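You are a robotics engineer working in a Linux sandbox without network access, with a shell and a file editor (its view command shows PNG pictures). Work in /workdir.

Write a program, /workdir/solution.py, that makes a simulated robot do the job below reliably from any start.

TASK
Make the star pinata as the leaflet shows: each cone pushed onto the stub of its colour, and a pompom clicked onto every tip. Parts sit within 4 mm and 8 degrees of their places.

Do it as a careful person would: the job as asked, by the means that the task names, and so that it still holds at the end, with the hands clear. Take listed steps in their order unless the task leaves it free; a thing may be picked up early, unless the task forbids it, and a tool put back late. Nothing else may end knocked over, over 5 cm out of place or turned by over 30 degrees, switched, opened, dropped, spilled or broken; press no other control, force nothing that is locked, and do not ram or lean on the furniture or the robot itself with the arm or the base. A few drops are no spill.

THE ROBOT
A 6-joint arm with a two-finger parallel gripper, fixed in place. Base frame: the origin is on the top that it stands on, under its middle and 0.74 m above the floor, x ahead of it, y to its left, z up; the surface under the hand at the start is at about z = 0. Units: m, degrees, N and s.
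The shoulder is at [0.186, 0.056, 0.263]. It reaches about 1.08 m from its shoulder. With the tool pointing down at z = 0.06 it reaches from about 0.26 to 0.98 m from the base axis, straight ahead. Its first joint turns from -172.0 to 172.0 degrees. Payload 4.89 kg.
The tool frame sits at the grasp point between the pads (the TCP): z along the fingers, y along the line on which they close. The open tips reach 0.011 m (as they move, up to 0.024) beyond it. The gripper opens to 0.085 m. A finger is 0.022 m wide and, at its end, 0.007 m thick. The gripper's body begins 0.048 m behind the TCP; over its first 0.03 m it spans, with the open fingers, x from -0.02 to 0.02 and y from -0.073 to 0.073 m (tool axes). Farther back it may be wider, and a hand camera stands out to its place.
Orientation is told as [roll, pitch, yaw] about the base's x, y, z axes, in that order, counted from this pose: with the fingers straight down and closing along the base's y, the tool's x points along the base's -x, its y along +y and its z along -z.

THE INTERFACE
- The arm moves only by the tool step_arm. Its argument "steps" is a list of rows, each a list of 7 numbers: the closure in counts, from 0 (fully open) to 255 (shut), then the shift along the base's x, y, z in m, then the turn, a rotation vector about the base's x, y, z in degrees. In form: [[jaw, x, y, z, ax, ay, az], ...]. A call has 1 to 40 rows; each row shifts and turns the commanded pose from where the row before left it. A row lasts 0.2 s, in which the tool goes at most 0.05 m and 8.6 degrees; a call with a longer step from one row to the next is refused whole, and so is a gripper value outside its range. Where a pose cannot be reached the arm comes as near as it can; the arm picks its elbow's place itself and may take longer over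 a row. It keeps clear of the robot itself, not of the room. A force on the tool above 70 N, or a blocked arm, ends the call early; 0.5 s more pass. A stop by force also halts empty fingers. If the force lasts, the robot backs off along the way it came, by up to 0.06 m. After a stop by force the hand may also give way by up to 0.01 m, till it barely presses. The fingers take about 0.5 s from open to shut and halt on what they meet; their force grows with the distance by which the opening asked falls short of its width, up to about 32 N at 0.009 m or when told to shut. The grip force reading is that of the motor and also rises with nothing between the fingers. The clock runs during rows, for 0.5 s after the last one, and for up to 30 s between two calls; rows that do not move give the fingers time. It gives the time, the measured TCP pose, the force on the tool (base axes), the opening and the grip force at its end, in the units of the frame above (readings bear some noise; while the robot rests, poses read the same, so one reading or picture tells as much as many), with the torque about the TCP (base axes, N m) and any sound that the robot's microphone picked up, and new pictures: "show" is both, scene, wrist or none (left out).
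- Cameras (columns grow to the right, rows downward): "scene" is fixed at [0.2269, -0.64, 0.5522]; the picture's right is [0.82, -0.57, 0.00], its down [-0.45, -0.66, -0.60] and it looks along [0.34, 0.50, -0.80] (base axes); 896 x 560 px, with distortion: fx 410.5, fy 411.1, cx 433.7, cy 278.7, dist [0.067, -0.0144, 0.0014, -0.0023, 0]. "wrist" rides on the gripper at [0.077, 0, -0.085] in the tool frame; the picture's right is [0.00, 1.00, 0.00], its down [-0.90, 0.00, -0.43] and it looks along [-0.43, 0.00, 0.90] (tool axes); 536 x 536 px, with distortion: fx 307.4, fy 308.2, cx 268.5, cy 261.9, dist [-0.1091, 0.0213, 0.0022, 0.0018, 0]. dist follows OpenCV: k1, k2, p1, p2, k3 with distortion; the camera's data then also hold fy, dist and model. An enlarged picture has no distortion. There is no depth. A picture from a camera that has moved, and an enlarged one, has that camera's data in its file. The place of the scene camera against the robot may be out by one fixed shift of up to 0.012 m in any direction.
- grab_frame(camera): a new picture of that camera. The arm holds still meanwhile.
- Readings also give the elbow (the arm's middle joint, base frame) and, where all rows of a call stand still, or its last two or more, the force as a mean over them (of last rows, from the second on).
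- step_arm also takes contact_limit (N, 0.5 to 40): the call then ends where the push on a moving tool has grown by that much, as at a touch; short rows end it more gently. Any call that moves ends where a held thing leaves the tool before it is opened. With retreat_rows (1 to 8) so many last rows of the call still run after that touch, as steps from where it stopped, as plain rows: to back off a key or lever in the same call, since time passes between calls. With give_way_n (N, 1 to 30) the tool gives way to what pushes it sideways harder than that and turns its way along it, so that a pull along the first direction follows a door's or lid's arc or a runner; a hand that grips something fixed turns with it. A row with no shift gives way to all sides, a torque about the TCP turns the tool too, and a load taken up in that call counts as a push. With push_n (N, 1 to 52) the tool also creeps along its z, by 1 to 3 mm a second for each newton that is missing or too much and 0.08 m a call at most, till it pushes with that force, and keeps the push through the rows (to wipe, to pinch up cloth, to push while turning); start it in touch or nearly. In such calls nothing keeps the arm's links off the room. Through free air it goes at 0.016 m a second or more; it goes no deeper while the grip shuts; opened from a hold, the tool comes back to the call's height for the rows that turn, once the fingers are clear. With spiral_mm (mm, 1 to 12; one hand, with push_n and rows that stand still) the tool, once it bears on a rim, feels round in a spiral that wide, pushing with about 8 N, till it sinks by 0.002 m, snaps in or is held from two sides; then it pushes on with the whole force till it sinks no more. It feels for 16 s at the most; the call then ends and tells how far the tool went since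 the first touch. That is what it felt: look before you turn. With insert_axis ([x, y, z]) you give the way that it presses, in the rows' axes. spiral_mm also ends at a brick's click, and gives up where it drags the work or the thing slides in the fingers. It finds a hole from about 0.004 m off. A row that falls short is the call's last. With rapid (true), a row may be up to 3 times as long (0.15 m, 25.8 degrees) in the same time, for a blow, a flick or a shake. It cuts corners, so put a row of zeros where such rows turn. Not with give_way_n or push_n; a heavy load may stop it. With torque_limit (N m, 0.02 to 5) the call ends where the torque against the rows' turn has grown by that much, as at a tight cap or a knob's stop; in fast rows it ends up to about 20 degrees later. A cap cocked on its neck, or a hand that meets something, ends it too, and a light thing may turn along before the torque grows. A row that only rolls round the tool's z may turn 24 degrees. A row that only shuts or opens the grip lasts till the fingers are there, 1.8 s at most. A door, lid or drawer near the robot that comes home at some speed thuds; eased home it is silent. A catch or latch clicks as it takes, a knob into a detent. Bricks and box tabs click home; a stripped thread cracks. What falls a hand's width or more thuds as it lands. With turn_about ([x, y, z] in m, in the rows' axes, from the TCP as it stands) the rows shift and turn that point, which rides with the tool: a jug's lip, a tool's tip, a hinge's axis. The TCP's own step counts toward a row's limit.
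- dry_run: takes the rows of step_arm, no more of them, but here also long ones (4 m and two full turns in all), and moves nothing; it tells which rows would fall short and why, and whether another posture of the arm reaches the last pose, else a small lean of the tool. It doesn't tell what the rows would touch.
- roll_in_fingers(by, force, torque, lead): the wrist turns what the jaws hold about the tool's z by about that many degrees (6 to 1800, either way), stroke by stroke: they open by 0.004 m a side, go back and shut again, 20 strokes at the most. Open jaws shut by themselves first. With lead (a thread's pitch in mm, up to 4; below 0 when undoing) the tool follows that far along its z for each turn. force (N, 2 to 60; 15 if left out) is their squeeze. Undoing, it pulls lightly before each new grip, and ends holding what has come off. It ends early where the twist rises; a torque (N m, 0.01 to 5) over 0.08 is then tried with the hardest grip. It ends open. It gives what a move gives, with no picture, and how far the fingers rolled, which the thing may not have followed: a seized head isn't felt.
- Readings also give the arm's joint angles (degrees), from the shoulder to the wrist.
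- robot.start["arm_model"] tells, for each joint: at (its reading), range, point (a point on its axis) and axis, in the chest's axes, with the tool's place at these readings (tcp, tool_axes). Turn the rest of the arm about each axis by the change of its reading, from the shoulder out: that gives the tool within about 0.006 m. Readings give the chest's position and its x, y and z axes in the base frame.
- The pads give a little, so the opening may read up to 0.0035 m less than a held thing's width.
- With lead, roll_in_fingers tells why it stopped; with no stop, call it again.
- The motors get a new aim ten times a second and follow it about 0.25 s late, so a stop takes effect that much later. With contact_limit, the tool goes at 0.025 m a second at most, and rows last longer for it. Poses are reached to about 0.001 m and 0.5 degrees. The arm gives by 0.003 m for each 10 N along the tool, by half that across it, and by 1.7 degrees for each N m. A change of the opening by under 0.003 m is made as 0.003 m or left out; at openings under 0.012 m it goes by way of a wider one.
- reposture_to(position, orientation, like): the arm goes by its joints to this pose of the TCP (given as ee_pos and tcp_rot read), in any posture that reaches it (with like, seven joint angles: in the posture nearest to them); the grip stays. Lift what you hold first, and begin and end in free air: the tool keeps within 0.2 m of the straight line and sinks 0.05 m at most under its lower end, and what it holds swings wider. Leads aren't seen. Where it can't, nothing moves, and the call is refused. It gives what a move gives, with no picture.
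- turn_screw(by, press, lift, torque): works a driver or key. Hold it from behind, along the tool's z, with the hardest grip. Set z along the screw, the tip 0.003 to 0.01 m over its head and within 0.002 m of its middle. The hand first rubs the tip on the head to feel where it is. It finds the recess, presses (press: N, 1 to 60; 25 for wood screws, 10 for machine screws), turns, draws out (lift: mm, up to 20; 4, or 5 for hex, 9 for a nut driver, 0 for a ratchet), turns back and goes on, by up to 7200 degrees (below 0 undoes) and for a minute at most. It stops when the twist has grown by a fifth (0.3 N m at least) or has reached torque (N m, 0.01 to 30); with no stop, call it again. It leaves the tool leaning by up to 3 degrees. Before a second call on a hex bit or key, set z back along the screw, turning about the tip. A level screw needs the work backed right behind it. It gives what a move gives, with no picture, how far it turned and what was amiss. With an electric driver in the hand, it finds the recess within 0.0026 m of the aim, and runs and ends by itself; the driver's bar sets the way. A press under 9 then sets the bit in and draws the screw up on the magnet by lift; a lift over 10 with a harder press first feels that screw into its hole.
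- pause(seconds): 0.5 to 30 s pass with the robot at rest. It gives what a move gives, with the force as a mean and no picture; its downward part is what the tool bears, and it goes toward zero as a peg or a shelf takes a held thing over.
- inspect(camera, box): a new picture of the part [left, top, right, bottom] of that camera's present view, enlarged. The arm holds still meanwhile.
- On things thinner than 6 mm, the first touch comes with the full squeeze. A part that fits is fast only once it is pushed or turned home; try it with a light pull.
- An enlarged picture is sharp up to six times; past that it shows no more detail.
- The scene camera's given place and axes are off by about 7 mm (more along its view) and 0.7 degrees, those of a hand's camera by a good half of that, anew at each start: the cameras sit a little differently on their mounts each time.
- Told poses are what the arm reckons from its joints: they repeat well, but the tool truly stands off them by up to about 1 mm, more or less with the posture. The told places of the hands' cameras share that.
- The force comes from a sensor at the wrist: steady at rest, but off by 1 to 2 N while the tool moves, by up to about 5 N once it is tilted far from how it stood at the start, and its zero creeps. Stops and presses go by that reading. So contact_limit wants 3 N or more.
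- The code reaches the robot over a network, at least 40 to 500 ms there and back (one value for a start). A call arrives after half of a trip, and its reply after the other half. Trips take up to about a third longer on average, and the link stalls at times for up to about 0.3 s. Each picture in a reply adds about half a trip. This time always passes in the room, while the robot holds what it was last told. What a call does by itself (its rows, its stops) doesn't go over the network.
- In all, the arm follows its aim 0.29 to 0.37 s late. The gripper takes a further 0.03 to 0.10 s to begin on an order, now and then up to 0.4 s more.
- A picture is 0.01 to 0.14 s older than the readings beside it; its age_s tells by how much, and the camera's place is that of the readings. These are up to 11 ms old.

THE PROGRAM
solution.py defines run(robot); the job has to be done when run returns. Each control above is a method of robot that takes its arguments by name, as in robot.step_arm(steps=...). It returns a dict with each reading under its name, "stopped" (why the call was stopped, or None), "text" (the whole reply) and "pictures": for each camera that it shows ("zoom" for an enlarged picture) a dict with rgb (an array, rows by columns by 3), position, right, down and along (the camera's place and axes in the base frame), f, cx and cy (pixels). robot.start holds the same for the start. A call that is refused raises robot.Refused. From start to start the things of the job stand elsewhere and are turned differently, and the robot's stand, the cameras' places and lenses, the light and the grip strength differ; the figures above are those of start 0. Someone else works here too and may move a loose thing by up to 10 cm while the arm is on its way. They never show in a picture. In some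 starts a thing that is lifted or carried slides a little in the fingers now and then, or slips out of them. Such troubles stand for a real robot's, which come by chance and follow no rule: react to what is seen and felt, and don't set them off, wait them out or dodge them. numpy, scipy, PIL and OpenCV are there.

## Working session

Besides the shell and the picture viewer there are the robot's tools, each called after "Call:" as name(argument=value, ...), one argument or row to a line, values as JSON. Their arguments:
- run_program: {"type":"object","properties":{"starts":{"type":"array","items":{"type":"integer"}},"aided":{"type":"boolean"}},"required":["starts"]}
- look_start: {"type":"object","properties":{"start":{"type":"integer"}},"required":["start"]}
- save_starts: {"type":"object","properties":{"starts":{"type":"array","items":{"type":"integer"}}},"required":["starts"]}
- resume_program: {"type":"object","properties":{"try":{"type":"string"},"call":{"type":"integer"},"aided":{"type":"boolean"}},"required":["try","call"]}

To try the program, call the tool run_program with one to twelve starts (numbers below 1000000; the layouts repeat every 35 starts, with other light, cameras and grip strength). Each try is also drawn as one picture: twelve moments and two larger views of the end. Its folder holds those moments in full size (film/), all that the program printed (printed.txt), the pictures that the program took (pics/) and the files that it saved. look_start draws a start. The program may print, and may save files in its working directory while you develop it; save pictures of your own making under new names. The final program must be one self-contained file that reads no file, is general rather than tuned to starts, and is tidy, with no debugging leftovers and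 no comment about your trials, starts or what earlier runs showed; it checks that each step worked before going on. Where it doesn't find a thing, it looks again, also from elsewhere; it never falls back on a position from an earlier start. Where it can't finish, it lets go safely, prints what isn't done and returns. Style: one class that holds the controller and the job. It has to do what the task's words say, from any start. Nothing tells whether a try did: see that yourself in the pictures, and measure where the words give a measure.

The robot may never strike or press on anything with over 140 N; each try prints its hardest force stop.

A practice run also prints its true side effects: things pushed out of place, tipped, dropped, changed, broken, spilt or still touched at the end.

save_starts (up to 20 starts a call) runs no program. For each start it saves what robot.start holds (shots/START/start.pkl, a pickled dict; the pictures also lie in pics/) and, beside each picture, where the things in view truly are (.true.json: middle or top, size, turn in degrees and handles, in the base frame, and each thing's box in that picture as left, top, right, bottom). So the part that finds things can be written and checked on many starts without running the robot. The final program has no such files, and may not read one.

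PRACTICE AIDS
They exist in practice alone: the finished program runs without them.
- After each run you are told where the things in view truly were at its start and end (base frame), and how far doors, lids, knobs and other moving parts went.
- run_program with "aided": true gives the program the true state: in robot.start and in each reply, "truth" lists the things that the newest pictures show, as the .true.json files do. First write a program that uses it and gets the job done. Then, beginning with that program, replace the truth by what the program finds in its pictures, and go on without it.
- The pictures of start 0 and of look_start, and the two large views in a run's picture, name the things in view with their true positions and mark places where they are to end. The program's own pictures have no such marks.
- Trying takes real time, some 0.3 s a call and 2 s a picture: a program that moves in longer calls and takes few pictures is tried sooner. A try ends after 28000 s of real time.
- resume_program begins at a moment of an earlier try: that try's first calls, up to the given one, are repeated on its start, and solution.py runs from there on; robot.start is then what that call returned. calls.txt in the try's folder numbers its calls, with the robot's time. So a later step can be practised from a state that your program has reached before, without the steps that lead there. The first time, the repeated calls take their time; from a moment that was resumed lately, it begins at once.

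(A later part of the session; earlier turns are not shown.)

```bash
cd /workdir; sed -n 1720,2036p solution.py
```

```text
    def measure_seat(self, stub, tcp, axes):
        """The end and the axis of the stub or pin that the held part goes onto, seen with the hand turned as it
        will be then, so that the camera's errors are the same for both."""
        seat, views = seat_of(self.ball, self.held.kind, stub), []
        for place in self.sight_poses(tcp, axes, seat):
            self.travel(place, axes)
            views.append(self.picture(seat.end - 0.01 * seat.axis, 0.036))
        others = [solid for solid in ball_pieces(self.ball, self.fitted) if solid.colour != stub]
        spread = (0.004, 0.003, 3.0 if self.held.kind == "pompom" else 0.7)
        solid, share = fit_piece(views, seat.piece, seat.end, plain(others), spread, (0.007, 0.004, 0.002, 0.001))
        seat.axis = solid.axes[:, 2]
        seat.end, expected = solid.origin + seat.length * seat.axis, seat.end
        if share < 0.5 or np.linalg.norm(seat.end - expected) > 0.012:
            raise Setback("the ball is not where it was")
        return seat

    def slide(self, seat, line, goal, zero, limit, patience):
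        """Slides the held part to a depth on its seat, along a line through a point, and gives way where it rubs.

        Where the force passes the limit (N) it eases off, as often as its patience lasts, and from then on it
        twists the part to and fro. Returns how deep the part is, and whether it was felt to stop there."""
        base, axes = self.tcp + self.axes @ self.held.base, self.aim[1]
        depth, push, twist, drag = (seat.end - base) @ seat.axis, 0.0, 0.0, []
        onward = -seat.axis * np.sign(goal - depth)
        while (seat.end - goal * seat.axis - base) @ onward > 0 and patience > 0 and "snap" not in self.sounds:
            stride = -0.0004 if push > limit else 0.001 if depth < 0.004 or push > 1 else 0.0018
            twist = -twist or 3.0 * (push > limit and self.held.kind != "pompom")
            turned = turn_by(twist * seat.axis) @ axes
            shift = 0.6 * across(line - base, seat.axis) + stride * onward + (self.aim[1] - turned) @ self.held.base
            if not self.send([np.append(shift, turn_between(self.aim[1], turned))] + 3 * [np.zeros(6)]):
                break
            base, force = self.tcp + self.axes @ self.held.base, np.array(self.reading["wrist_force"]) - zero
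            depth, push, rub = (seat.end - base) @ seat.axis, -force @ onward, across(force, seat.axis)
            line = line + unit(rub) * np.clip(0.0004 * (np.linalg.norm(rub) - 0.5), 0.0, 0.0007)
            if push > limit:
                patience = 0 if goal > depth > seat.depth - 0.002 else patience - 1
            if self.held.kind == "pompom" and -0.0015 < depth < min(goal, 0.006):
                drag.append(push)  # on its pin a pompom runs free; beside it, it shoves the ball along
                patience = 0 if len(drag) >= 5 and np.mean(drag) > 1.1 else patience
        return depth, patience == 0 or "snap" in self.sounds

    def push_on(self, seat, axes, limit):
        """Pushes the held part home, or draws it off again. Returns whether it stays on its seat."""
        pompom, least, offsets = self.held.kind == "pompom", seat.depth - 0.004, [np.zeros(3)]
        if pompom:
            offsets += list(0.0013 * direction(np.arange(3) * 120 + 60 * self.held.tries) @ level_frame(seat.axis).T)
        for offset in offsets:
            self.settle(seat.end + offset + 0.003 * seat.axis - axes @ self.held.base, axes)
            zero = self.rest()
            depth, stopped = self.slide(seat, seat.end + offset, seat.depth + 0.005, zero, limit, 2 if pompom else 7)
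            if stopped and depth > least:
                return True
            if self.slide(seat, self.tcp + self.axes @ self.held.base, -0.003, zero, limit, 7)[1]:
                return True
            if not stopped or depth > seat.depth - 0.005:
                break
            least = max(least, depth + 0.006)
        return False

    def fit(self):
        """Puts the held part on the ball. One that leaves the fingers at its seat is on until a picture says no."""
        held, stub = self.held, self.held.stub
        held.tries += 1
        self.measure_held()
        tcp, axes = self.best_way(self.ways_to_fit(held, stub, self.ball, self.obstacles(stub)))
        seat = self.measure_seat(stub, tcp, axes)
        self.measure_held()
        if angle_between(axes @ held.axis, seat.axis) > 5:
            raise Setback(f"the {held.kind} has turned in the fingers")
        before = seat.end + 0.025 * seat.axis - axes @ held.base
        self.travel(before, axes)
        self.sounds, stays = "", False
        try:
            stays = self.push_on(seat, axes, 4.0 if stub == "pink" else 2.2)
        finally:
            if stays or not self.held:
                self.fitted.add((held.kind, stub))
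                self.clicked |= {stub} if "snap" in self.sounds else set()
                self.let_go(GRIPS[held.kind].open)
        if not stays:
            self.glide(before, axes)
            raise Setback(f"the {held.kind} does not go on")

    def press_top(self):
        """Presses on the top pompom with the shut fingers until it clicks."""
        tcp, axes = self.best_way(self.ways_to_click("pink", self.ball, self.obstacles("pink")), TIGHT / 2)
        self.opening, self.sounds = 0.0, ""
        self.travel(tcp + 0.03 * UP, axes)
        self.settle(tcp + 0.012 * UP, axes)
        zero = self.rest()
        for _ in range(32):
            self.glide(self.aim[0] - 0.001 * UP)
            if (self.rest() - zero) @ UP > HARDEST_PRESS or "snap" in self.sounds:
                break
        self.glide(tcp + 0.03 * UP, axes)

    def tap(self, stub):
        """Gives a side pompom a short blow along its pin."""
        axis = star_part(self.ball, "pompom", stub).axis
        tcp, axes = self.best_way(self.ways_to_click(stub, self.ball, self.obstacles(stub)), TIGHT / 2)
        self.opening, self.sounds, start = 0.0, "", tcp + (TAP_SWING - self.overshoot) * axis
        self.travel(start, axes)
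        self.settle(start, axes)
        self.send([np.append(way * TAP_STROKE * axis, np.zeros(3)) for way in (-1, 1, 0)], rapid=True)

    def click(self, stub):
        """Clicks home a pompom that sits on its pin."""
        if stub == "pink":
            self.press_top()
        else:
            self.tap(stub)
        if "snap" not in self.sounds:
            self.overshoot = min(self.overshoot + 0.003, 0.022)
            raise Setback("the pompom has not clicked")
        self.clicked.add(stub)

    def shift_ball(self, goal, ways):
        """Takes the ball to a goal: just off the table by its top stub if that is bare, else by pushing a side cone."""
        ball, gripped = self.ball, self.top_is_bare()
        tcp, axes = self.best_way(ways, TIGHT / 2)
        self.opening = opening = GRIPS["ball"].open if gripped else ASTRIDE_OPENING
        self.travel(tcp - 0.06 * axes[:, 2], axes)
        seen, share = refit_ball([self.picture(tcp, 0.07)], ball, self.fitted, [], (0.006, 0.003))
        if share < 0.4 or np.linalg.norm(seen.centre - ball.centre) > 0.006:
            raise Setback("the ball is not where it was")
        poses = [carried(tcp + gripped * 0.005 * UP, axes, ball, place) for place in places_between(ball, goal)]
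        try:
            self.settle(tcp, axes)
            if gripped:
                self.set_fingers(GRIPS["ball"].shut)
            if not ((self.fingers_hold("ball") or not gripped) and self.glide(*poses[0], pace=0.002)
                    and self.send(self.rows_through(poses, 0.006, 6.0 if gripped else 2.0))):
                raise Setback("the ball did not come along")
            self.glide(*carried(tcp, axes, ball, goal), pace=0.0015)
            self.ball = goal
        finally:
            self.let_go(opening)

    def move_ball(self, goals, room_at, least):
        """Takes the ball to the best of some goals, or first a part out of its way. Returns whether it did either."""
        def in_the_way(part):
            return self.barring(goal, [part]) or (self.room_to_pick(part, kit_spheres(goal, self.fitted, []))
                                                  < TIGHT <= self.room_to_pick(part, self.obstacles(part)))

        goal, ways = self.best_place(goals, room_at, least) or (None, None)
        part = goal and next(filter(in_the_way, self.loose), None)
        if part:
            return self.relocate(part, lambda moved: not in_the_way(moved))
        if goal:
            self.shift_ball(goal, ways)
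        return bool(goal)

    def make_room(self):
        """Moves or turns the ball if the hand lacks room round it. Returns whether anything was moved.

        As long as the top stub is bare, the ball goes to a place that serves for all the rest, if there is one."""
        room = self.room_ahead(self.ball) if self.top_is_bare() else ROOMY
        if room < 1.5 * TIGHT and self.move_ball(self.other_spots(), self.room_ahead, max(room + 0.003, TIGHT)):
            return True
        return self.room_now(self.ball) < TIGHT and self.move_ball(self.other_bearings(), self.room_now, TIGHT + 0.002)

    def relocate(self, part, suits=lambda part: True):
        """Takes a loose part to a better spot, if the hand can get at it. Returns whether it did."""
        if self.room_to_pick(stood_up(part), self.obstacles(part)) < TIGHT:
            return False
        part = stood_up(self.look_again(part))
        self.pick(part, max(grips_for(part.kind),
                            key=lambda held: most_room([self.ways_to_pick(held, part, self.obstacles(part))])))
        self.set_down(suits)
        return True

    def free(self, part):
        """Takes a part to a better spot, or else moves what bars the way to it. Returns whether anything was moved."""
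        def room_beside(ball, _=None):
            return self.room_to_pick(part, kit_spheres(ball, self.fitted, []))

        stood_up(part)
        twist = room_beside(None) < 1.5 * TIGHT and self.swing_for(part)
        if twist:
            self.swing_leaflet(self.leaflet, twist)
            return True
        if self.relocate(part):
            return True
        gaps = np.minimum(self.pick_gaps(part, []), ROOMY)
        if gaps.max() >= TIGHT:
            others = [other for other in self.loose if other is not part]
            bars = np.array([self.pick_gaps(part, [other]) < gaps for other in others]).reshape(-1, len(gaps))
            way = np.argmin(np.where(gaps >= TIGHT, bars.sum(0) - 100 * gaps, np.inf))
            return any(self.relocate(other, lambda moved: self.pick_gaps(part, [moved])[way] > gaps[way])
                       for other, barred in zip(others, bars) if barred[way])
        goals = self.other_spots() if self.top_is_bare() else self.other_bearings()
        return room_beside(None) > TIGHT and self.move_ball(goals, room_beside, TIGHT + 0.002)

    def clear_way(self, step):
        """Sees to it that each loose part can be picked when it is due. Returns whether anything was moved."""
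        awkward = [part for part in self.loose if 1.5 * TIGHT > self.room_to_pick(
            part, kit_spheres(self.ball, WHOLE if part.kind == "pompom" else ARMS | self.fitted, []))]
        due = [part for entry in step for part in self.parts_for(*entry)]
        if all(self.room_to_pick(part, self.obstacles(part)) < TIGHT for part in due):
            awkward += due
        return any(self.free(part) for part in awkward)

    # ------------------------------------------------------------------ the job

    def check_star(self, view):
        """Strikes off the parts that a picture of the ball shows not to be on it.

        A fallen cone may lie under its stub and fill much of its outline, but not to the edges."""
        entries = sorted(self.fitted)
        pieces = [part_piece(star_part(self.ball, *entry)) for entry in entries]
        edges = {index: np.isfinite(offsets).mean() for index, _, _, offsets, _ in match_outlines(view, pieces, 0.003)}
        covered = {("rosette", "pink"), ("cone", "pink")} if ("cone", "pink") in self.fitted else set()
        for index, ((kind, stub), solid) in enumerate(zip(entries, pieces)):
            nearer = [other for other in pieces if distance_to(view, other) < distance_to(view, solid)]
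            hidden = sum((silhouette(view, other) for other in nearer), view.blind.astype(np.uint8)) > 0
            body = silhouette(view, solid) > 0
            shown = body & ~hidden
            if (kind, stub) not in covered and shown.sum() > 0.3 * body.sum() > 0:
                filled = view.masks[solid.colour][shown].mean()
                if filled < GONE_BELOW[kind] or (kind == "cone" and filled + edges.get(index, 1.0) < 0.9):
                    self.fitted.discard((kind, stub))
                    self.clicked -= {stub} if kind == "pompom" else set()

    def stands_proud(self, view, stub):
        """Whether a picture from above shows that a side cone with its pompom has crept out on its stub."""
        pompom, cone = (part_piece(star_part(self.ball, kind, stub)) for kind in ("pompom", "cone"))
        seen, share = fit_piece([view], pompom, pompom.origin, plain([cone]), (0.003, 0.006, 0.1),
                                (0.008, 0.004, 0.002, 0.0015))
        shift, ray = seen.origin - pompom.origin, pompom.origin - view.eye
        return share > 0.5 and (shift - ray * shift[2] / ray[2]) @ pompom.axes[:, 2] > 0.0025

    def reseat(self, view):
        """Taps home a side cone that has crept out on its stub. Returns whether there was one to tap."""
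        proud = [stub for stub in STUB_BEARING if self.stands_proud(view, stub)]
        for stub in proud:
            if self.reseated[stub] < 2:
                self.tap(stub)
                self.reseated[stub] += 1
                return True
        if proud:
            print("Not done: these cones do not sit fully home:", ", ".join(proud))
        return False

    def fetch(self, step):
        """Picks up a part of a step and fits it, or sets it down where it can be gripped the way its stub needs."""
        stub, part, held = self.choose(step, self.look_again(self.choose(step)[1]))
        self.pick(part, held, stub)
        if self.ways_to_fit(self.held, stub, self.ball, self.obstacles(stub)).gaps.max() >= TIGHT:
            self.fit()
            return
        grips = [grip for grip in grips_for(part.kind)[:5]
                 if self.ways_to_fit(grip, stub, self.ball, self.obstacles(stub)).gaps.max() > TIGHT]
        self.set_down(lambda moved: not grips or moved.posture == "lying"
                      or most_room(self.ways_to_pick(grip, moved, self.obstacles()) for grip in grips) > 0.008)

    def advance(self):
        """Does the next thing that is to be done. Returns whether there was any."""
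        if not self.leaflet:
            self.find_room()
        if not self.calibrated:
            self.calibrate()
        if self.held and self.held.tries >= HELD_TRIES:
            self.set_down()
        view = self.look_at_ball()
        self.check_star(view)
        if not self.steps_left():
            return self.reseat(view)
        step = self.steps_left()[0]
        if self.held and (self.held.kind, self.held.stub) in step:
            self.fit()
        elif self.held:
            self.set_down()
        elif step[0] in self.fitted:
            if not self.make_room():
                self.click(step[0][1])
        else:
            if self.missing() or self.setbacks > 2:
                self.survey(lambda _: not self.missing(), 0.42, self.lost)
            if not (self.clear_way(step) or self.make_room()):
                self.fetch(step)
        return True

    def put_away(self):
        """Leaves what the fingers hold on the table."""
        middle = np.append(np.mean(self.ground, 0), 0.0)
        self.look_down_on(middle, 0.5)
        try:
            self.set_down()
        except Setback:
            spots = self.free_spots(middle, 0.06)
            spot = spots[np.argmax(np.linalg.norm(spots - self.ball.centre, axis=1) > 0.25)]
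            self.travel(spot + 0.15 * UP, self.axes)
            self.glide(spot, pace=0.004, contact_limit=4.0)
            self.let_go(FULL_OPENING)

    def make(self):
        """Works through the leaflet, trying again after setbacks as long as there is progress."""
        most, rounds, reason = 0, 0, "it took too many tries"
        while self.setbacks < 12 and rounds < 25:
            try:
                if not self.advance():
                    return
            except (Setback, self.robot.Refused) as setback:
                self.setbacks, reason = self.setbacks + 1, setback
            rounds += 1
            if len(self.fitted) + len(self.clicked) > most:
                most, rounds, self.setbacks = len(self.fitted) + len(self.clicked), 0, 0
        with suppress(Setback, self.robot.Refused):
            if self.held:
                self.put_away()
        undone = [f"{kind} on {stub}" for step in STEPS for kind, stub in step if not self.done(kind, stub)]
        print(f"Not finished, as {reason}. Not done: {', '.join(undone) or 'the last check'}.")


def run(robot):
    Pinata(robot).make()
```

Call:
run_program(
  starts=[103,104,105,106,107,108,109,110,111,113,115,116],
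  aided=false,
)

```text
start 103: the program ran to its end; ended at 1994 s after 1339 calls; force stops 0; side effects: none; picture: runs/059_start103/film.png
truly, at the start (base frame, m): pinata ball middle [0.502, -0.273, 0.092], turned -102.0 degrees; red cone middle [0.734, -0.297, 0.05], turned -154.0 degrees; yellow cone middle [0.379, -0.328, 0.05], turned -7.0 degrees; blue cone middle [0.876, -0.252, 0.05], turned -83.0 degrees; orange cone middle [0.261, -0.531, 0.05], turned 99.0 degrees; green cone middle [0.964, -0.489, 0.05], turned -60.0 degrees; purple cone middle [0.35, -0.248, 0.05], turned -166.0 degrees; pink cone middle [0.631, -0.463, 0.05], turned -61.0 degrees; gold rosette middle [0.415, -0.462, 0.005], turned 61.0 degrees; white pompom middle [0.348, -0.554, 0.013], turned -27.0 degrees; white pompom middle [0.13, -0.455, 0.013], turned -35.0 degrees; white pompom middle [0.218, -0.469, 0.013], turned -164.0 degrees; white pompom middle [0.537, -0.547, 0.013], turned 53.0 degrees; white pompom middle [0.791, -0.442, 0.013], turned -23.0 degrees; white pompom middle [0.814, -0.302, 0.013], turned -120.0 degrees; white pompom middle [0.855, -0.476, 0.013], turned -37.0 degrees
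truly, at the end (base frame, m): pinata ball middle [0.539, -0.353, 0.092], turned -120.0 degrees; red cone middle [0.485, -0.444, 0.117], turned 165.0 degrees; yellow cone middle [0.59, -0.445, 0.117], turned -146.0 degrees; blue cone middle [0.644, -0.355, 0.117], turned -101.0 degrees; orange cone middle [0.592, -0.262, 0.117], turned 136.0 degrees; green cone middle [0.488, -0.261, 0.117], turned 29.0 degrees; purple cone middle [0.433, -0.352, 0.117], turned -75.0 degrees; pink cone middle [0.539, -0.353, 0.213], turned -51.0 degrees; gold rosette middle [0.539, -0.353, 0.159], turned 81.0 degrees; white pompom middle [0.382, -0.35, 0.123], turned 83.0 degrees; white pompom middle [0.463, -0.216, 0.124], turned -2.0 degrees; white pompom middle [0.539, -0.353, 0.264], turned -124.0 degrees; white pompom middle [0.457, -0.488, 0.123], turned -46.0 degrees; white pompom middle [0.695, -0.357, 0.123], turned -140.0 degrees; white pompom middle [0.615, -0.49, 0.124], turned 165.0 degrees; white pompom middle [0.617, -0.218, 0.123], turned -23.0 degrees

start 104: the program ran to its end; ended at 1849 s after 1136 calls; force stops 0; side effects: none; picture: runs/059_start104/film.png
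truly, at the start (base frame, m): pinata ball middle [0.59, -0.382, 0.092], turned -125.0 degrees; red cone middle [0.66, -0.137, 0.05], turned 81.0 degrees; yellow cone middle [0.04, -0.314, 0.05], turned -47.0 degrees; blue cone middle [0.838, -0.023, 0.05], turned 156.0 degrees; orange cone middle [0.281, -0.296, 0.05], turned -35.0 degrees; green cone middle [0.822, -0.264, 0.05], turned -8.0 degrees; purple cone middle [0.516, -0.216, 0.05], turned 61.0 degrees; pink cone middle [0.805, -0.47, 0.05], turned 161.0 degrees; gold rosette middle [0.43, -0.451, 0.005], turned -108.0 degrees; white pompom middle [0.186, -0.291, 0.013], turned -46.0 degrees; white pompom middle [0.449, -0.259, 0.013], turned 169.0 degrees; white pompom middle [0.279, -0.461, 0.013], turned -174.0 degrees; white pompom middle [0.813, -0.325, 0.013], turned -15.0 degrees; white pompom middle [0.735, -0.295, 0.013], turned 117.0 degrees; white pompom middle [0.687, -0.194, 0.013], turned 20.0 degrees; white pompom middle [1.009, -0.336, 0.013], turned -99.0 degrees
truly, at the end (base frame, m): pinata ball middle [0.536, -0.413, 0.092], turned -136.0 degrees; red cone middle [0.461, -0.487, 0.117], turned 130.0 degrees; yellow cone middle [0.561, -0.515, 0.117], turned -178.0 degrees; blue cone middle [0.637, -0.442, 0.117], turned 70.0 degrees; orange cone middle [0.611, -0.34, 0.117], turned 137.0 degrees; green cone middle [0.509, -0.311, 0.117], turned -161.0 degrees; purple cone middle [0.435, -0.383, 0.117], turned 74.0 degrees; pink cone middle [0.536, -0.413, 0.213], turned 143.0 degrees; gold rosette middle [0.536, -0.413, 0.159], turned 96.0 degrees; white pompom middle [0.386, -0.368, 0.124], turned 67.0 degrees; white pompom middle [0.425, -0.524, 0.124], turned 139.0 degrees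; white pompom middle [0.536, -0.413, 0.264], turned 173.0 degrees; white pompom middle [0.648, -0.304, 0.124], turned 133.0 degrees; white pompom middle [0.495, -0.261, 0.124], turned -5.0 degrees; white pompom middle [0.574, -0.565, 0.123], turned -164.0 degrees; white pompom middle [0.687, -0.456, 0.123], turned -116.0 degrees

start 105: the program ran to its end; ended at 1596 s after 1051 calls; force stops 0; side effects: none; picture: runs/059_start105/film.png
truly, at the start (base frame, m): pinata ball middle [0.53, -0.23, 0.092], turned -163.0 degrees; red cone middle [0.776, -0.393, 0.05], turned 167.0 degrees; yellow cone middle [0.365, -0.447, 0.05], turned 172.0 degrees; blue cone middle [0.57, -0.399, 0.05], turned 97.0 degrees; orange cone middle [0.456, -0.373, 0.05], turned -93.0 degrees; green cone middle [0.825, -0.214, 0.05], turned -24.0 degrees; purple cone middle [0.245, -0.533, 0.05], turned 176.0 degrees; pink cone middle [0.729, -0.214, 0.05], turned 102.0 degrees; gold rosette middle [0.569, -0.532, 0.005], turned 81.0 degrees; white pompom middle [0.141, -0.428, 0.013], turned 30.0 degrees; white pompom middle [0.384, -0.379, 0.013], turned 104.0 degrees; white pompom middle [0.498, -0.433, 0.013], turned 177.0 degrees; white pompom middle [0.901, -0.326, 0.013], turned 157.0 degrees; white pompom middle [0.852, -0.499, 0.013], turned -122.0 degrees; white pompom middle [0.934, -0.463, 0.013], turned -138.0 degrees; white pompom middle [0.951, -0.326, 0.013], turned 26.0 degrees
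truly, at the end (base frame, m): pinata ball middle [0.621, -0.303, 0.092], turned -173.0 degrees; red cone middle [0.516, -0.314, 0.117], turned -83.0 degrees; yellow cone middle [0.581, -0.4, 0.117], turned 16.0 degrees; blue cone middle [0.685, -0.386, 0.117], turned 20.0 degrees; orange cone middle [0.726, -0.29, 0.117], turned 109.0 degrees; green cone middle [0.663, -0.206, 0.117], turned -27.0 degrees; purple cone middle [0.559, -0.218, 0.117], turned -138.0 degrees; pink cone middle [0.621, -0.303, 0.213], turned 115.0 degrees; gold rosette middle [0.622, -0.303, 0.159], turned 112.0 degrees; white pompom middle [0.529, -0.176, 0.124], turned 42.0 degrees; white pompom middle [0.717, -0.427, 0.124], turned 2.0 degrees; white pompom middle [0.465, -0.32, 0.124], turned -60.0 degrees; white pompom middle [0.685, -0.16, 0.125], turned 163.0 degrees; white pompom middle [0.621, -0.303, 0.264], turned -108.0 degrees; white pompom middle [0.777, -0.284, 0.123], turned -151.0 degrees; white pompom middle [0.562, -0.448, 0.124], turned 178.0 degrees

start 106: the program ran to its end; ended at 1695 s after 1062 calls; force stops 0; side effects: none; picture: runs/059_start106/film.png
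truly, at the start (base frame, m): pinata ball middle [0.523, -0.483, 0.092], turned -45.0 degrees; red cone middle [0.353, -0.493, 0.05], turned -86.0 degrees; yellow cone middle [0.475, -0.956, 0.05], turned -41.0 degrees; blue cone middle [0.399, -0.244, 0.05], turned -155.0 degrees; orange cone middle [0.337, -0.79, 0.05], turned -107.0 degrees; green cone middle [0.371, -0.37, 0.05], turned 115.0 degrees; purple cone middle [0.282, -0.699, 0.05], turned 20.0 degrees; pink cone middle [0.546, -0.252, 0.05], turned 125.0 degrees; gold rosette middle [0.486, -0.732, 0.005], turned 118.0 degrees; white pompom middle [0.478, -0.826, 0.013], turned 72.0 degrees; white pompom middle [0.563, -0.705, 0.013], turned 123.0 degrees; white pompom middle [0.407, -0.782, 0.013], turned -70.0 degrees; white pompom middle [0.446, -0.113, 0.013], turned -86.0 degrees; white pompom middle [0.306, -0.416, 0.013], turned 51.0 degrees; white pompom middle [0.245, -0.328, 0.013], turned -117.0 degrees; white pompom middle [0.373, -0.147, 0.013], turned -51.0 degrees
truly, at the end (base frame, m): pinata ball middle [0.506, -0.461, 0.092], turned -15.0 degrees; red cone middle [0.607, -0.489, 0.117], turned -175.0 degrees; yellow cone middle [0.58, -0.386, 0.117], turned 21.0 degrees; blue cone middle [0.477, -0.36, 0.117], turned -154.0 degrees; orange cone middle [0.404, -0.433, 0.117], turned -109.0 degrees; green cone middle [0.43, -0.535, 0.117], turned -50.0 degrees; purple cone middle [0.534, -0.563, 0.117], turned 179.0 degrees; pink cone middle [0.505, -0.461, 0.213], turned 126.0 degrees; gold rosette middle [0.505, -0.461, 0.159], turned 126.0 degrees; white pompom middle [0.505, -0.461, 0.264], turned 84.0 degrees; white pompom middle [0.548, -0.612, 0.124], turned 27.0 degrees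; white pompom middle [0.615, -0.35, 0.124], turned -44.0 degrees; white pompom middle [0.355, -0.419, 0.124], turned -92.0 degrees; white pompom middle [0.657, -0.503, 0.124], turned -93.0 degrees; white pompom middle [0.463, -0.31, 0.124], turned -171.0 degrees; white pompom middle [0.393, -0.571, 0.124], turned 93.0 degrees

start 107: the program ran to its end; ended at 1544 s after 1114 calls; force stops 0; side effects: none; picture: runs/059_start107/film.png
truly, at the start (base frame, m): pinata ball middle [0.583, 0.071, 0.092], turned 58.0 degrees; red cone middle [0.718, 0.171, 0.05], turned -123.0 degrees; yellow cone middle [0.382, -0.009, 0.05], turned 56.0 degrees; blue cone middle [0.739, 0.295, 0.05], turned 66.0 degrees; orange cone middle [0.581, -0.11, 0.05], turned -130.0 degrees; green cone middle [0.536, 0.198, 0.05], turned 45.0 degrees; purple cone middle [0.306, -0.335, 0.05], turned -61.0 degrees; pink cone middle [0.8, 0.381, 0.05], turned 5.0 degrees; gold rosette middle [0.467, -0.057, 0.005], turned -72.0 degrees; white pompom middle [0.57, -0.192, 0.013], turned 73.0 degrees; white pompom middle [0.314, -0.157, 0.013], turned -61.0 degrees; white pompom middle [0.519, -0.145, 0.013], turned -177.0 degrees; white pompom middle [0.736, 0.006, 0.013], turned 165.0 degrees; white pompom middle [0.854, 0.253, 0.013], turned -151.0 degrees; white pompom middle [0.979, 0.192, 0.013], turned 85.0 degrees; white pompom middle [0.658, 0.335, 0.013], turned 114.0 degrees
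truly, at the end (base frame, m): pinata ball middle [0.591, 0.08, 0.092], turned 59.0 degrees; red cone middle [0.646, 0.17, 0.117], turned 148.0 degrees; yellow cone middle [0.54, 0.172, 0.117], turned -140.0 degrees; blue cone middle [0.486, 0.082, 0.117], turned 97.0 degrees; orange cone middle [0.537, -0.011, 0.117], turned -35.0 degrees; green cone middle [0.642, -0.012, 0.117], turned -151.0 degrees; purple cone middle [0.696, 0.079, 0.117], turned -96.0 degrees; pink cone middle [0.591, 0.08, 0.213], turned -27.0 degrees; gold rosette middle [0.591, 0.08, 0.159], turned -53.0 degrees; white pompom middle [0.512, -0.055, 0.124], turned 160.0 degrees; white pompom middle [0.435, 0.084, 0.125], turned 86.0 degrees; white pompom middle [0.674, 0.213, 0.124], turned 161.0 degrees; white pompom middle [0.748, 0.079, 0.124], turned -76.0 degrees; white pompom middle [0.591, 0.08, 0.264], turned -163.0 degrees; white pompom middle [0.514, 0.217, 0.124], turned 155.0 degrees; white pompom middle [0.668, -0.056, 0.124], turned -145.0 degrees

start 108: the program ran to its end; ended at 1633 s after 958 calls; force stops 0; side effects: none; picture: runs/059_start108/film.png
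truly, at the start (base frame, m): pinata ball middle [0.675, -0.062, 0.092], turned 27.0 degrees; red cone middle [0.53, 0.085, 0.05], turned 155.0 degrees; yellow cone middle [1.015, -0.421, 0.05], turned 90.0 degrees; blue cone middle [0.593, -0.179, 0.05], turned -63.0 degrees; orange cone middle [0.505, -0.213, 0.05], turned -53.0 degrees; green cone middle [0.497, -0.112, 0.05], turned -122.0 degrees; purple cone middle [0.87, -0.445, 0.05], turned -118.0 degrees; pink cone middle [0.404, 0.11, 0.05], turned 152.0 degrees; gold rosette middle [0.911, -0.219, 0.005], turned 0.0 degrees; white pompom middle [0.628, -0.236, 0.013], turned 142.0 degrees; white pompom middle [0.794, -0.217, 0.013], turned 128.0 degrees; white pompom middle [0.831, -0.092, 0.013], turned 174.0 degrees; white pompom middle [0.513, 0.271, 0.013], turned -79.0 degrees; white pompom middle [0.35, -0.135, 0.013], turned -44.0 degrees; white pompom middle [0.449, 0.254, 0.013], turned -34.0 degrees; white pompom middle [0.342, 0.146, 0.013], turned 50.0 degrees
truly, at the end (base frame, m): pinata ball middle [0.685, -0.069, 0.092], turned 27.0 degrees; red cone middle [0.778, -0.021, 0.117], turned -53.0 degrees; yellow cone middle [0.69, 0.036, 0.117], turned 177.0 degrees; blue cone middle [0.596, -0.012, 0.117], turned -37.0 degrees; orange cone middle [0.591, -0.118, 0.117], turned -76.0 degrees; green cone middle [0.68, -0.175, 0.117], turned -178.0 degrees; purple cone middle [0.773, -0.127, 0.117], turned -110.0 degrees; pink cone middle [0.684, -0.069, 0.213], turned 115.0 degrees; gold rosette middle [0.684, -0.069, 0.159], turned 1.0 degrees; white pompom middle [0.684, -0.069, 0.264], turned 154.0 degrees; white pompom middle [0.694, 0.087, 0.124], turned 172.0 degrees; white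 pompom middle [0.816, -0.155, 0.124], turned 58.0 degrees; white pompom middle [0.546, -0.142, 0.123], turned -53.0 degrees; white pompom middle [0.823, 0.003, 0.124], turned 117.0 degrees; white pompom middle [0.552, 0.015, 0.123], turned -174.0 degrees; white pompom middle [0.679, -0.226, 0.124], turned 175.0 degrees

start 109: the program ran to its end; ended at 1787 s after 1064 calls; force stops 0; side effects: none; picture: runs/059_start109/film.png
truly, at the start (base frame, m): pinata ball middle [0.338, -0.456, 0.092], turned 3.0 degrees; red cone middle [0.473, -0.533, 0.05], turned 146.0 degrees; yellow cone middle [0.341, -0.717, 0.05], turned -121.0 degrees; blue cone middle [0.401, -0.307, 0.05], turned 18.0 degrees; orange cone middle [0.431, -0.765, 0.05], turned -61.0 degrees; green cone middle [0.486, -0.259, 0.05], turned -109.0 degrees; purple cone middle [0.325, -0.921, 0.05], turned -100.0 degrees; pink cone middle [0.515, -0.344, 0.05], turned 5.0 degrees; gold rosette middle [0.178, -0.731, 0.005], turned -89.0 degrees; white pompom middle [0.295, -0.596, 0.013], turned -174.0 degrees; white pompom middle [0.517, -0.606, 0.013], turned -109.0 degrees; white pompom middle [0.414, -0.594, 0.013], turned -65.0 degrees; white pompom middle [0.513, -0.201, 0.013], turned -56.0 degrees; white pompom middle [0.571, -0.295, 0.013], turned 72.0 degrees; white pompom middle [0.217, -0.34, 0.013], turned 128.0 degrees; white pompom middle [0.183, -0.518, 0.013], turned 84.0 degrees
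truly, at the end (base frame, m): pinata ball middle [0.378, -0.457, 0.092], turned 2.0 degrees; red cone middle [0.483, -0.452, 0.117], turned -83.0 degrees; yellow cone middle [0.426, -0.364, 0.117], turned -53.0 degrees; blue cone middle [0.321, -0.368, 0.117], turned -151.0 degrees; orange cone middle [0.273, -0.461, 0.117], turned 90.0 degrees; green cone middle [0.329, -0.55, 0.117], turned -60.0 degrees; purple cone middle [0.433, -0.547, 0.117], turned -132.0 degrees; pink cone middle [0.377, -0.457, 0.213], turned -15.0 degrees; gold rosette middle [0.377, -0.457, 0.159], turned -57.0 degrees; white pompom middle [0.293, -0.325, 0.123], turned -123.0 degrees; white pompom middle [0.377, -0.457, 0.264], turned -119.0 degrees; white pompom middle [0.449, -0.318, 0.125], turned -32.0 degrees; white pompom middle [0.221, -0.463, 0.125], turned -61.0 degrees; white pompom middle [0.534, -0.45, 0.123], turned -93.0 degrees; white pompom middle [0.305, -0.596, 0.125], turned 158.0 degrees; white pompom middle [0.46, -0.591, 0.124], turned -108.0 degrees

start 110: the program ran to its end; ended at 1699 s after 1169 calls; force stops 0; side effects: none; picture: runs/059_start110/film.png
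truly, at the start (base frame, m): pinata ball middle [0.509, -0.278, 0.092], turned 1.0 degrees; red cone middle [0.696, -0.375, 0.05], turned -133.0 degrees; yellow cone middle [0.178, -0.318, 0.05], turned 144.0 degrees; blue cone middle [0.896, -0.427, 0.05], turned -102.0 degrees; orange cone middle [0.603, -0.45, 0.05], turned -83.0 degrees; green cone middle [0.901, -0.331, 0.05], turned -9.0 degrees; purple cone middle [0.38, -0.409, 0.05], turned -166.0 degrees; pink cone middle [0.439, -0.161, 0.05], turned -31.0 degrees; gold rosette middle [0.326, -0.332, 0.005], turned 94.0 degrees; white pompom middle [0.359, -0.255, 0.013], turned 164.0 degrees; white pompom middle [0.264, -0.41, 0.013], turned 153.0 degrees; white pompom middle [0.343, -0.138, 0.013], turned -161.0 degrees; white pompom middle [0.644, -0.14, 0.013], turned 115.0 degrees; white pompom middle [0.818, -0.282, 0.013], turned -63.0 degrees; white pompom middle [0.636, -0.365, 0.013], turned -21.0 degrees; white pompom middle [0.548, -0.093, 0.013], turned -87.0 degrees
truly, at the end (base frame, m): pinata ball middle [0.532, -0.348, 0.092], turned 3.0 degrees; red cone middle [0.637, -0.342, 0.117], turned 69.0 degrees; yellow cone middle [0.58, -0.254, 0.117], turned 142.0 degrees; blue cone middle [0.475, -0.259, 0.117], turned 22.0 degrees; orange cone middle [0.427, -0.352, 0.118], turned 84.0 degrees; green cone middle [0.485, -0.442, 0.117], turned -27.0 degrees; purple cone middle [0.589, -0.436, 0.117], turned 37.0 degrees; pink cone middle [0.532, -0.347, 0.213], turned 1.0 degrees; gold rosette middle [0.532, -0.347, 0.159], turned 123.0 degrees; white pompom middle [0.532, -0.347, 0.264], turned 147.0 degrees; white pompom middle [0.462, -0.488, 0.124], turned -24.0 degrees;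 white pompom middle [0.605, -0.209, 0.124], turned 159.0 degrees; white pompom middle [0.688, -0.339, 0.125], turned -86.0 degrees; white pompom middle [0.617, -0.479, 0.123], turned -150.0 degrees; white pompom middle [0.448, -0.216, 0.124], turned 38.0 degrees; white pompom middle [0.671, -0.027, 0.013], turned -42.0 degrees
Not finished, as no pompom can be reached. Not done: pompom on orange.

start 111: the program ran to its end; ended at 2267 s after 1363 calls; force stops 0; side effects: pn yellow on the floor; picture: runs/059_start111/film.png
truly, at the start (base frame, m): pinata ball middle [0.452, -0.23, 0.092], turned 69.0 degrees; red cone middle [0.866, -0.503, 0.05], turned 76.0 degrees; yellow cone middle [0.512, -0.372, 0.05], turned -45.0 degrees; blue cone middle [0.648, -0.278, 0.05], turned 85.0 degrees; orange cone middle [0.23, -0.287, 0.05], turned -118.0 degrees; green cone middle [0.821, -0.36, 0.05], turned 127.0 degrees; purple cone middle [0.334, -0.414, 0.05], turned 98.0 degrees; pink cone middle [1.021, -0.33, 0.05], turned 81.0 degrees; gold rosette middle [0.232, -0.387, 0.005], turned 139.0 degrees; white pompom middle [0.105, -0.501, 0.013], turned 33.0 degrees; white pompom middle [0.313, -0.152, 0.013], turned 8.0 degrees; white pompom middle [0.577, -0.465, 0.013], turned -154.0 degrees; white pompom middle [0.682, -0.456, 0.013], turned 108.0 degrees; white pompom middle [0.846, -0.439, 0.013], turned -49.0 degrees; white pompom middle [0.934, -0.257, 0.013], turned -99.0 degrees; white pompom middle [0.633, -0.389, 0.013], turned -174.0 degrees
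truly, at the end (base frame, m): pinata ball middle [0.436, -0.391, 0.092], turned 49.0 degrees; red cone middle [0.504, -0.311, 0.117], turned 134.0 degrees; yellow cone middle [0.519, 0.515, -0.726], turned 94.0 degrees; blue cone middle [0.648, -0.278, 0.05], turned 85.0 degrees; orange cone middle [0.366, -0.47, 0.117], turned -42.0 degrees; green cone middle [0.471, -0.49, 0.117], turned -166.0 degrees; purple cone middle [0.539, -0.412, 0.117], turned 75.0 degrees; pink cone middle [1.021, -0.33, 0.05], turned 81.0 degrees; gold rosette middle [0.232, -0.387, 0.005], turned 139.0 degrees; white pompom middle [0.105, -0.501, 0.013], turned 33.0 degrees; white pompom middle [0.285, -0.34, 0.013], turned 19.0 degrees; white pompom middle [0.577, -0.465, 0.013], turned -154.0 degrees; white pompom middle [0.682, -0.456, 0.013], turned 108.0 degrees; white pompom middle [0.846, -0.439, 0.013], turned -49.0 degrees; white pompom middle [0.934, -0.257, 0.013], turned -99.0 degrees; white pompom middle [0.633, -0.389, 0.013], turned -174.0 degrees
Not finished, as no cone can be reached. Not done: cone on purple, cone on red, cone on blue, cone on yellow, rosette on pink, cone on pink, pompom on pink, pompom on green, pompom on purple, pompom on red, pompom on yellow, pompom on blue, pompom on orange.

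start 113: the program ran to its end; ended at 1550 s after 1036 calls; force stops 0; side effects: none; picture: runs/059_start113/film.png
truly, at the start (base frame, m): pinata ball middle [0.548, -0.27, 0.092], turned -4.0 degrees; red cone middle [1.046, -0.188, 0.05], turned 152.0 degrees; yellow cone middle [0.287, -0.247, 0.05], turned -69.0 degrees; blue cone middle [0.769, -0.051, 0.05], turned -81.0 degrees; orange cone middle [0.382, -0.201, 0.05], turned -106.0 degrees; green cone middle [0.94, -0.386, 0.05], turned -58.0 degrees; purple cone middle [0.513, -0.133, 0.05], turned -127.0 degrees; pink cone middle [0.784, -0.316, 0.05], turned -5.0 degrees; gold rosette middle [0.42, -0.405, 0.005], turned 19.0 degrees; white pompom middle [0.252, -0.428, 0.013], turned -91.0 degrees; white pompom middle [0.274, -0.338, 0.013], turned -97.0 degrees; white pompom middle [0.291, -0.177, 0.013], turned -100.0 degrees; white pompom middle [0.678, -0.168, 0.013], turned 168.0 degrees; white pompom middle [0.829, -0.224, 0.013], turned -82.0 degrees; white pompom middle [0.685, -0.359, 0.013], turned -112.0 degrees; white pompom middle [0.954, 0.001, 0.013], turned 95.0 degrees
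truly, at the end (base frame, m): pinata ball middle [0.552, -0.266, 0.092], turned -3.0 degrees; red cone middle [0.657, -0.27, 0.117], turned 98.0 degrees; yellow cone middle [0.61, -0.177, 0.117], turned -37.0 degrees; blue cone middle [0.504, -0.172, 0.117], turned -71.0 degrees; orange cone middle [0.447, -0.261, 0.117], turned -38.0 degrees; green cone middle [0.495, -0.354, 0.117], turned 147.0 degrees; purple cone middle [0.599, -0.36, 0.117], turned 15.0 degrees; pink cone middle [0.552, -0.266, 0.213], turned -15.0 degrees; gold rosette middle [0.551, -0.266, 0.159], turned 39.0 degrees; white pompom middle [0.709, -0.272, 0.124], turned 88.0 degrees; white pompom middle [0.395, -0.259, 0.124], turned -82.0 degrees; white pompom middle [0.638, -0.134, 0.123], turned -126.0 degrees; white pompom middle [0.468, -0.398, 0.124], turned 154.0 degrees; white pompom middle [0.622, -0.406, 0.123], turned -176.0 degrees; white pompom middle [0.552, -0.266, 0.264], turned -111.0 degrees; white pompom middle [0.48, -0.126, 0.123], turned 20.0 degrees

start 115: the program ran to its end; ended at 2002 s after 1234 calls; force stops 0; side effects: none; picture: runs/059_start115/film.png
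truly, at the start (base frame, m): pinata ball middle [0.767, -0.249, 0.092], turned -164.0 degrees; red cone middle [1.055, -0.17, 0.05], turned 78.0 degrees; yellow cone middle [0.477, -0.183, 0.05], turned 144.0 degrees; blue cone middle [0.585, -0.262, 0.05], turned 4.0 degrees; orange cone middle [0.284, -0.493, 0.05], turned -40.0 degrees; green cone middle [0.604, -0.176, 0.05], turned -143.0 degrees; purple cone middle [0.257, -0.228, 0.05], turned 73.0 degrees; pink cone middle [1.053, -0.318, 0.05], turned -34.0 degrees; gold rosette middle [0.309, -0.396, 0.005], turned -51.0 degrees; white pompom middle [0.566, -0.413, 0.013], turned 55.0 degrees; white pompom middle [0.093, -0.428, 0.013], turned -176.0 degrees; white pompom middle [0.509, -0.448, 0.013], turned 49.0 degrees; white pompom middle [0.669, -0.403, 0.013], turned 139.0 degrees; white pompom middle [0.629, -0.512, 0.013], turned -28.0 degrees; white pompom middle [0.958, -0.375, 0.013], turned 137.0 degrees; white pompom middle [0.75, -0.371, 0.013], turned -21.0 degrees
truly, at the end (base frame, m): pinata ball middle [0.618, -0.317, 0.092], turned -122.0 degrees; red cone middle [0.562, -0.405, 0.117], turned 137.0 degrees; yellow cone middle [0.668, -0.409, 0.117], turned 30.0 degrees; blue cone middle [0.724, -0.32, 0.117], turned -79.0 degrees; orange cone middle [0.674, -0.227, 0.117], turned -28.0 degrees; green cone middle [0.57, -0.223, 0.117], turned 163.0 degrees; purple cone middle [0.513, -0.313, 0.117], turned -178.0 degrees; pink cone middle [0.619, -0.317, 0.213], turned 14.0 degrees; gold rosette middle [0.619, -0.316, 0.159], turned -20.0 degrees; white pompom middle [0.547, -0.177, 0.124], turned 34.0 degrees; white pompom middle [0.701, -0.184, 0.123], turned 151.0 degrees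; white pompom middle [0.533, -0.448, 0.123], turned -73.0 degrees; white pompom middle [0.775, -0.323, 0.123], turned 77.0 degrees; white pompom middle [0.619, -0.317, 0.264], turned -20.0 degrees; white pompom middle [0.461, -0.311, 0.123], turned -91.0 degrees; white pompom middle [0.692, -0.454, 0.125], turned -146.0 degrees

start 116: the program ran to its end; ended at 1700 s after 1126 calls; force stops 0; side effects: none; picture: runs/059_start116/film.png
truly, at the start (base frame, m): pinata ball middle [0.327, -0.604, 0.092], turned -47.0 degrees; red cone middle [0.119, -0.294, 0.05], turned -21.0 degrees; yellow cone middle [0.496, -0.9, 0.05], turned 54.0 degrees; blue cone middle [0.325, -0.085, 0.05], turned 101.0 degrees; orange cone middle [0.307, -0.757, 0.05], turned 148.0 degrees; green cone middle [0.226, -0.388, 0.05], turned 24.0 degrees; purple cone middle [0.349, -0.874, 0.05], turned 33.0 degrees; pink cone middle [0.321, -0.337, 0.05], turned 92.0 degrees; gold rosette middle [0.249, -0.858, 0.005], turned -85.0 degrees; white pompom middle [0.264, -0.967, 0.013], turned -70.0 degrees; white pompom middle [0.53, -0.429, 0.013], turned 147.0 degrees; white pompom middle [0.476, -0.656, 0.013], turned -119.0 degrees; white pompom middle [0.408, -0.466, 0.013], turned 65.0 degrees; white pompom middle [0.332, -0.427, 0.013], turned -169.0 degrees; white pompom middle [0.447, -0.4, 0.013], turned -28.0 degrees; white pompom middle [0.461, -0.325, 0.013], turned -41.0 degrees
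truly, at the end (base frame, m): pinata ball middle [0.367, -0.546, 0.092], turned -30.0 degrees; red cone middle [0.458, -0.599, 0.117], turned 147.0 degrees; yellow cone middle [0.459, -0.494, 0.117], turned 115.0 degrees; blue cone middle [0.368, -0.441, 0.117], turned 142.0 degrees; orange cone middle [0.276, -0.493, 0.116], turned 71.0 degrees; green cone middle [0.276, -0.599, 0.117], turned 124.0 degrees; purple cone middle [0.368, -0.651, 0.117], turned 46.0 degrees; pink cone middle [0.367, -0.545, 0.213], turned 104.0 degrees; gold rosette middle [0.367, -0.545, 0.159], turned -80.0 degrees; white pompom middle [0.368, -0.389, 0.124], turned 166.0 degrees; white pompom middle [0.367, -0.545, 0.264], turned 140.0 degrees; white pompom middle [0.232, -0.625, 0.124], turned 47.0 degrees; white pompom middle [0.231, -0.467, 0.122], turned 50.0 degrees; white pompom middle [0.504, -0.47, 0.123], turned 151.0 degrees; white pompom middle [0.369, -0.702, 0.124], turned 150.0 degrees; white pompom middle [0.503, -0.624, 0.123], turned 68.0 degrees
```

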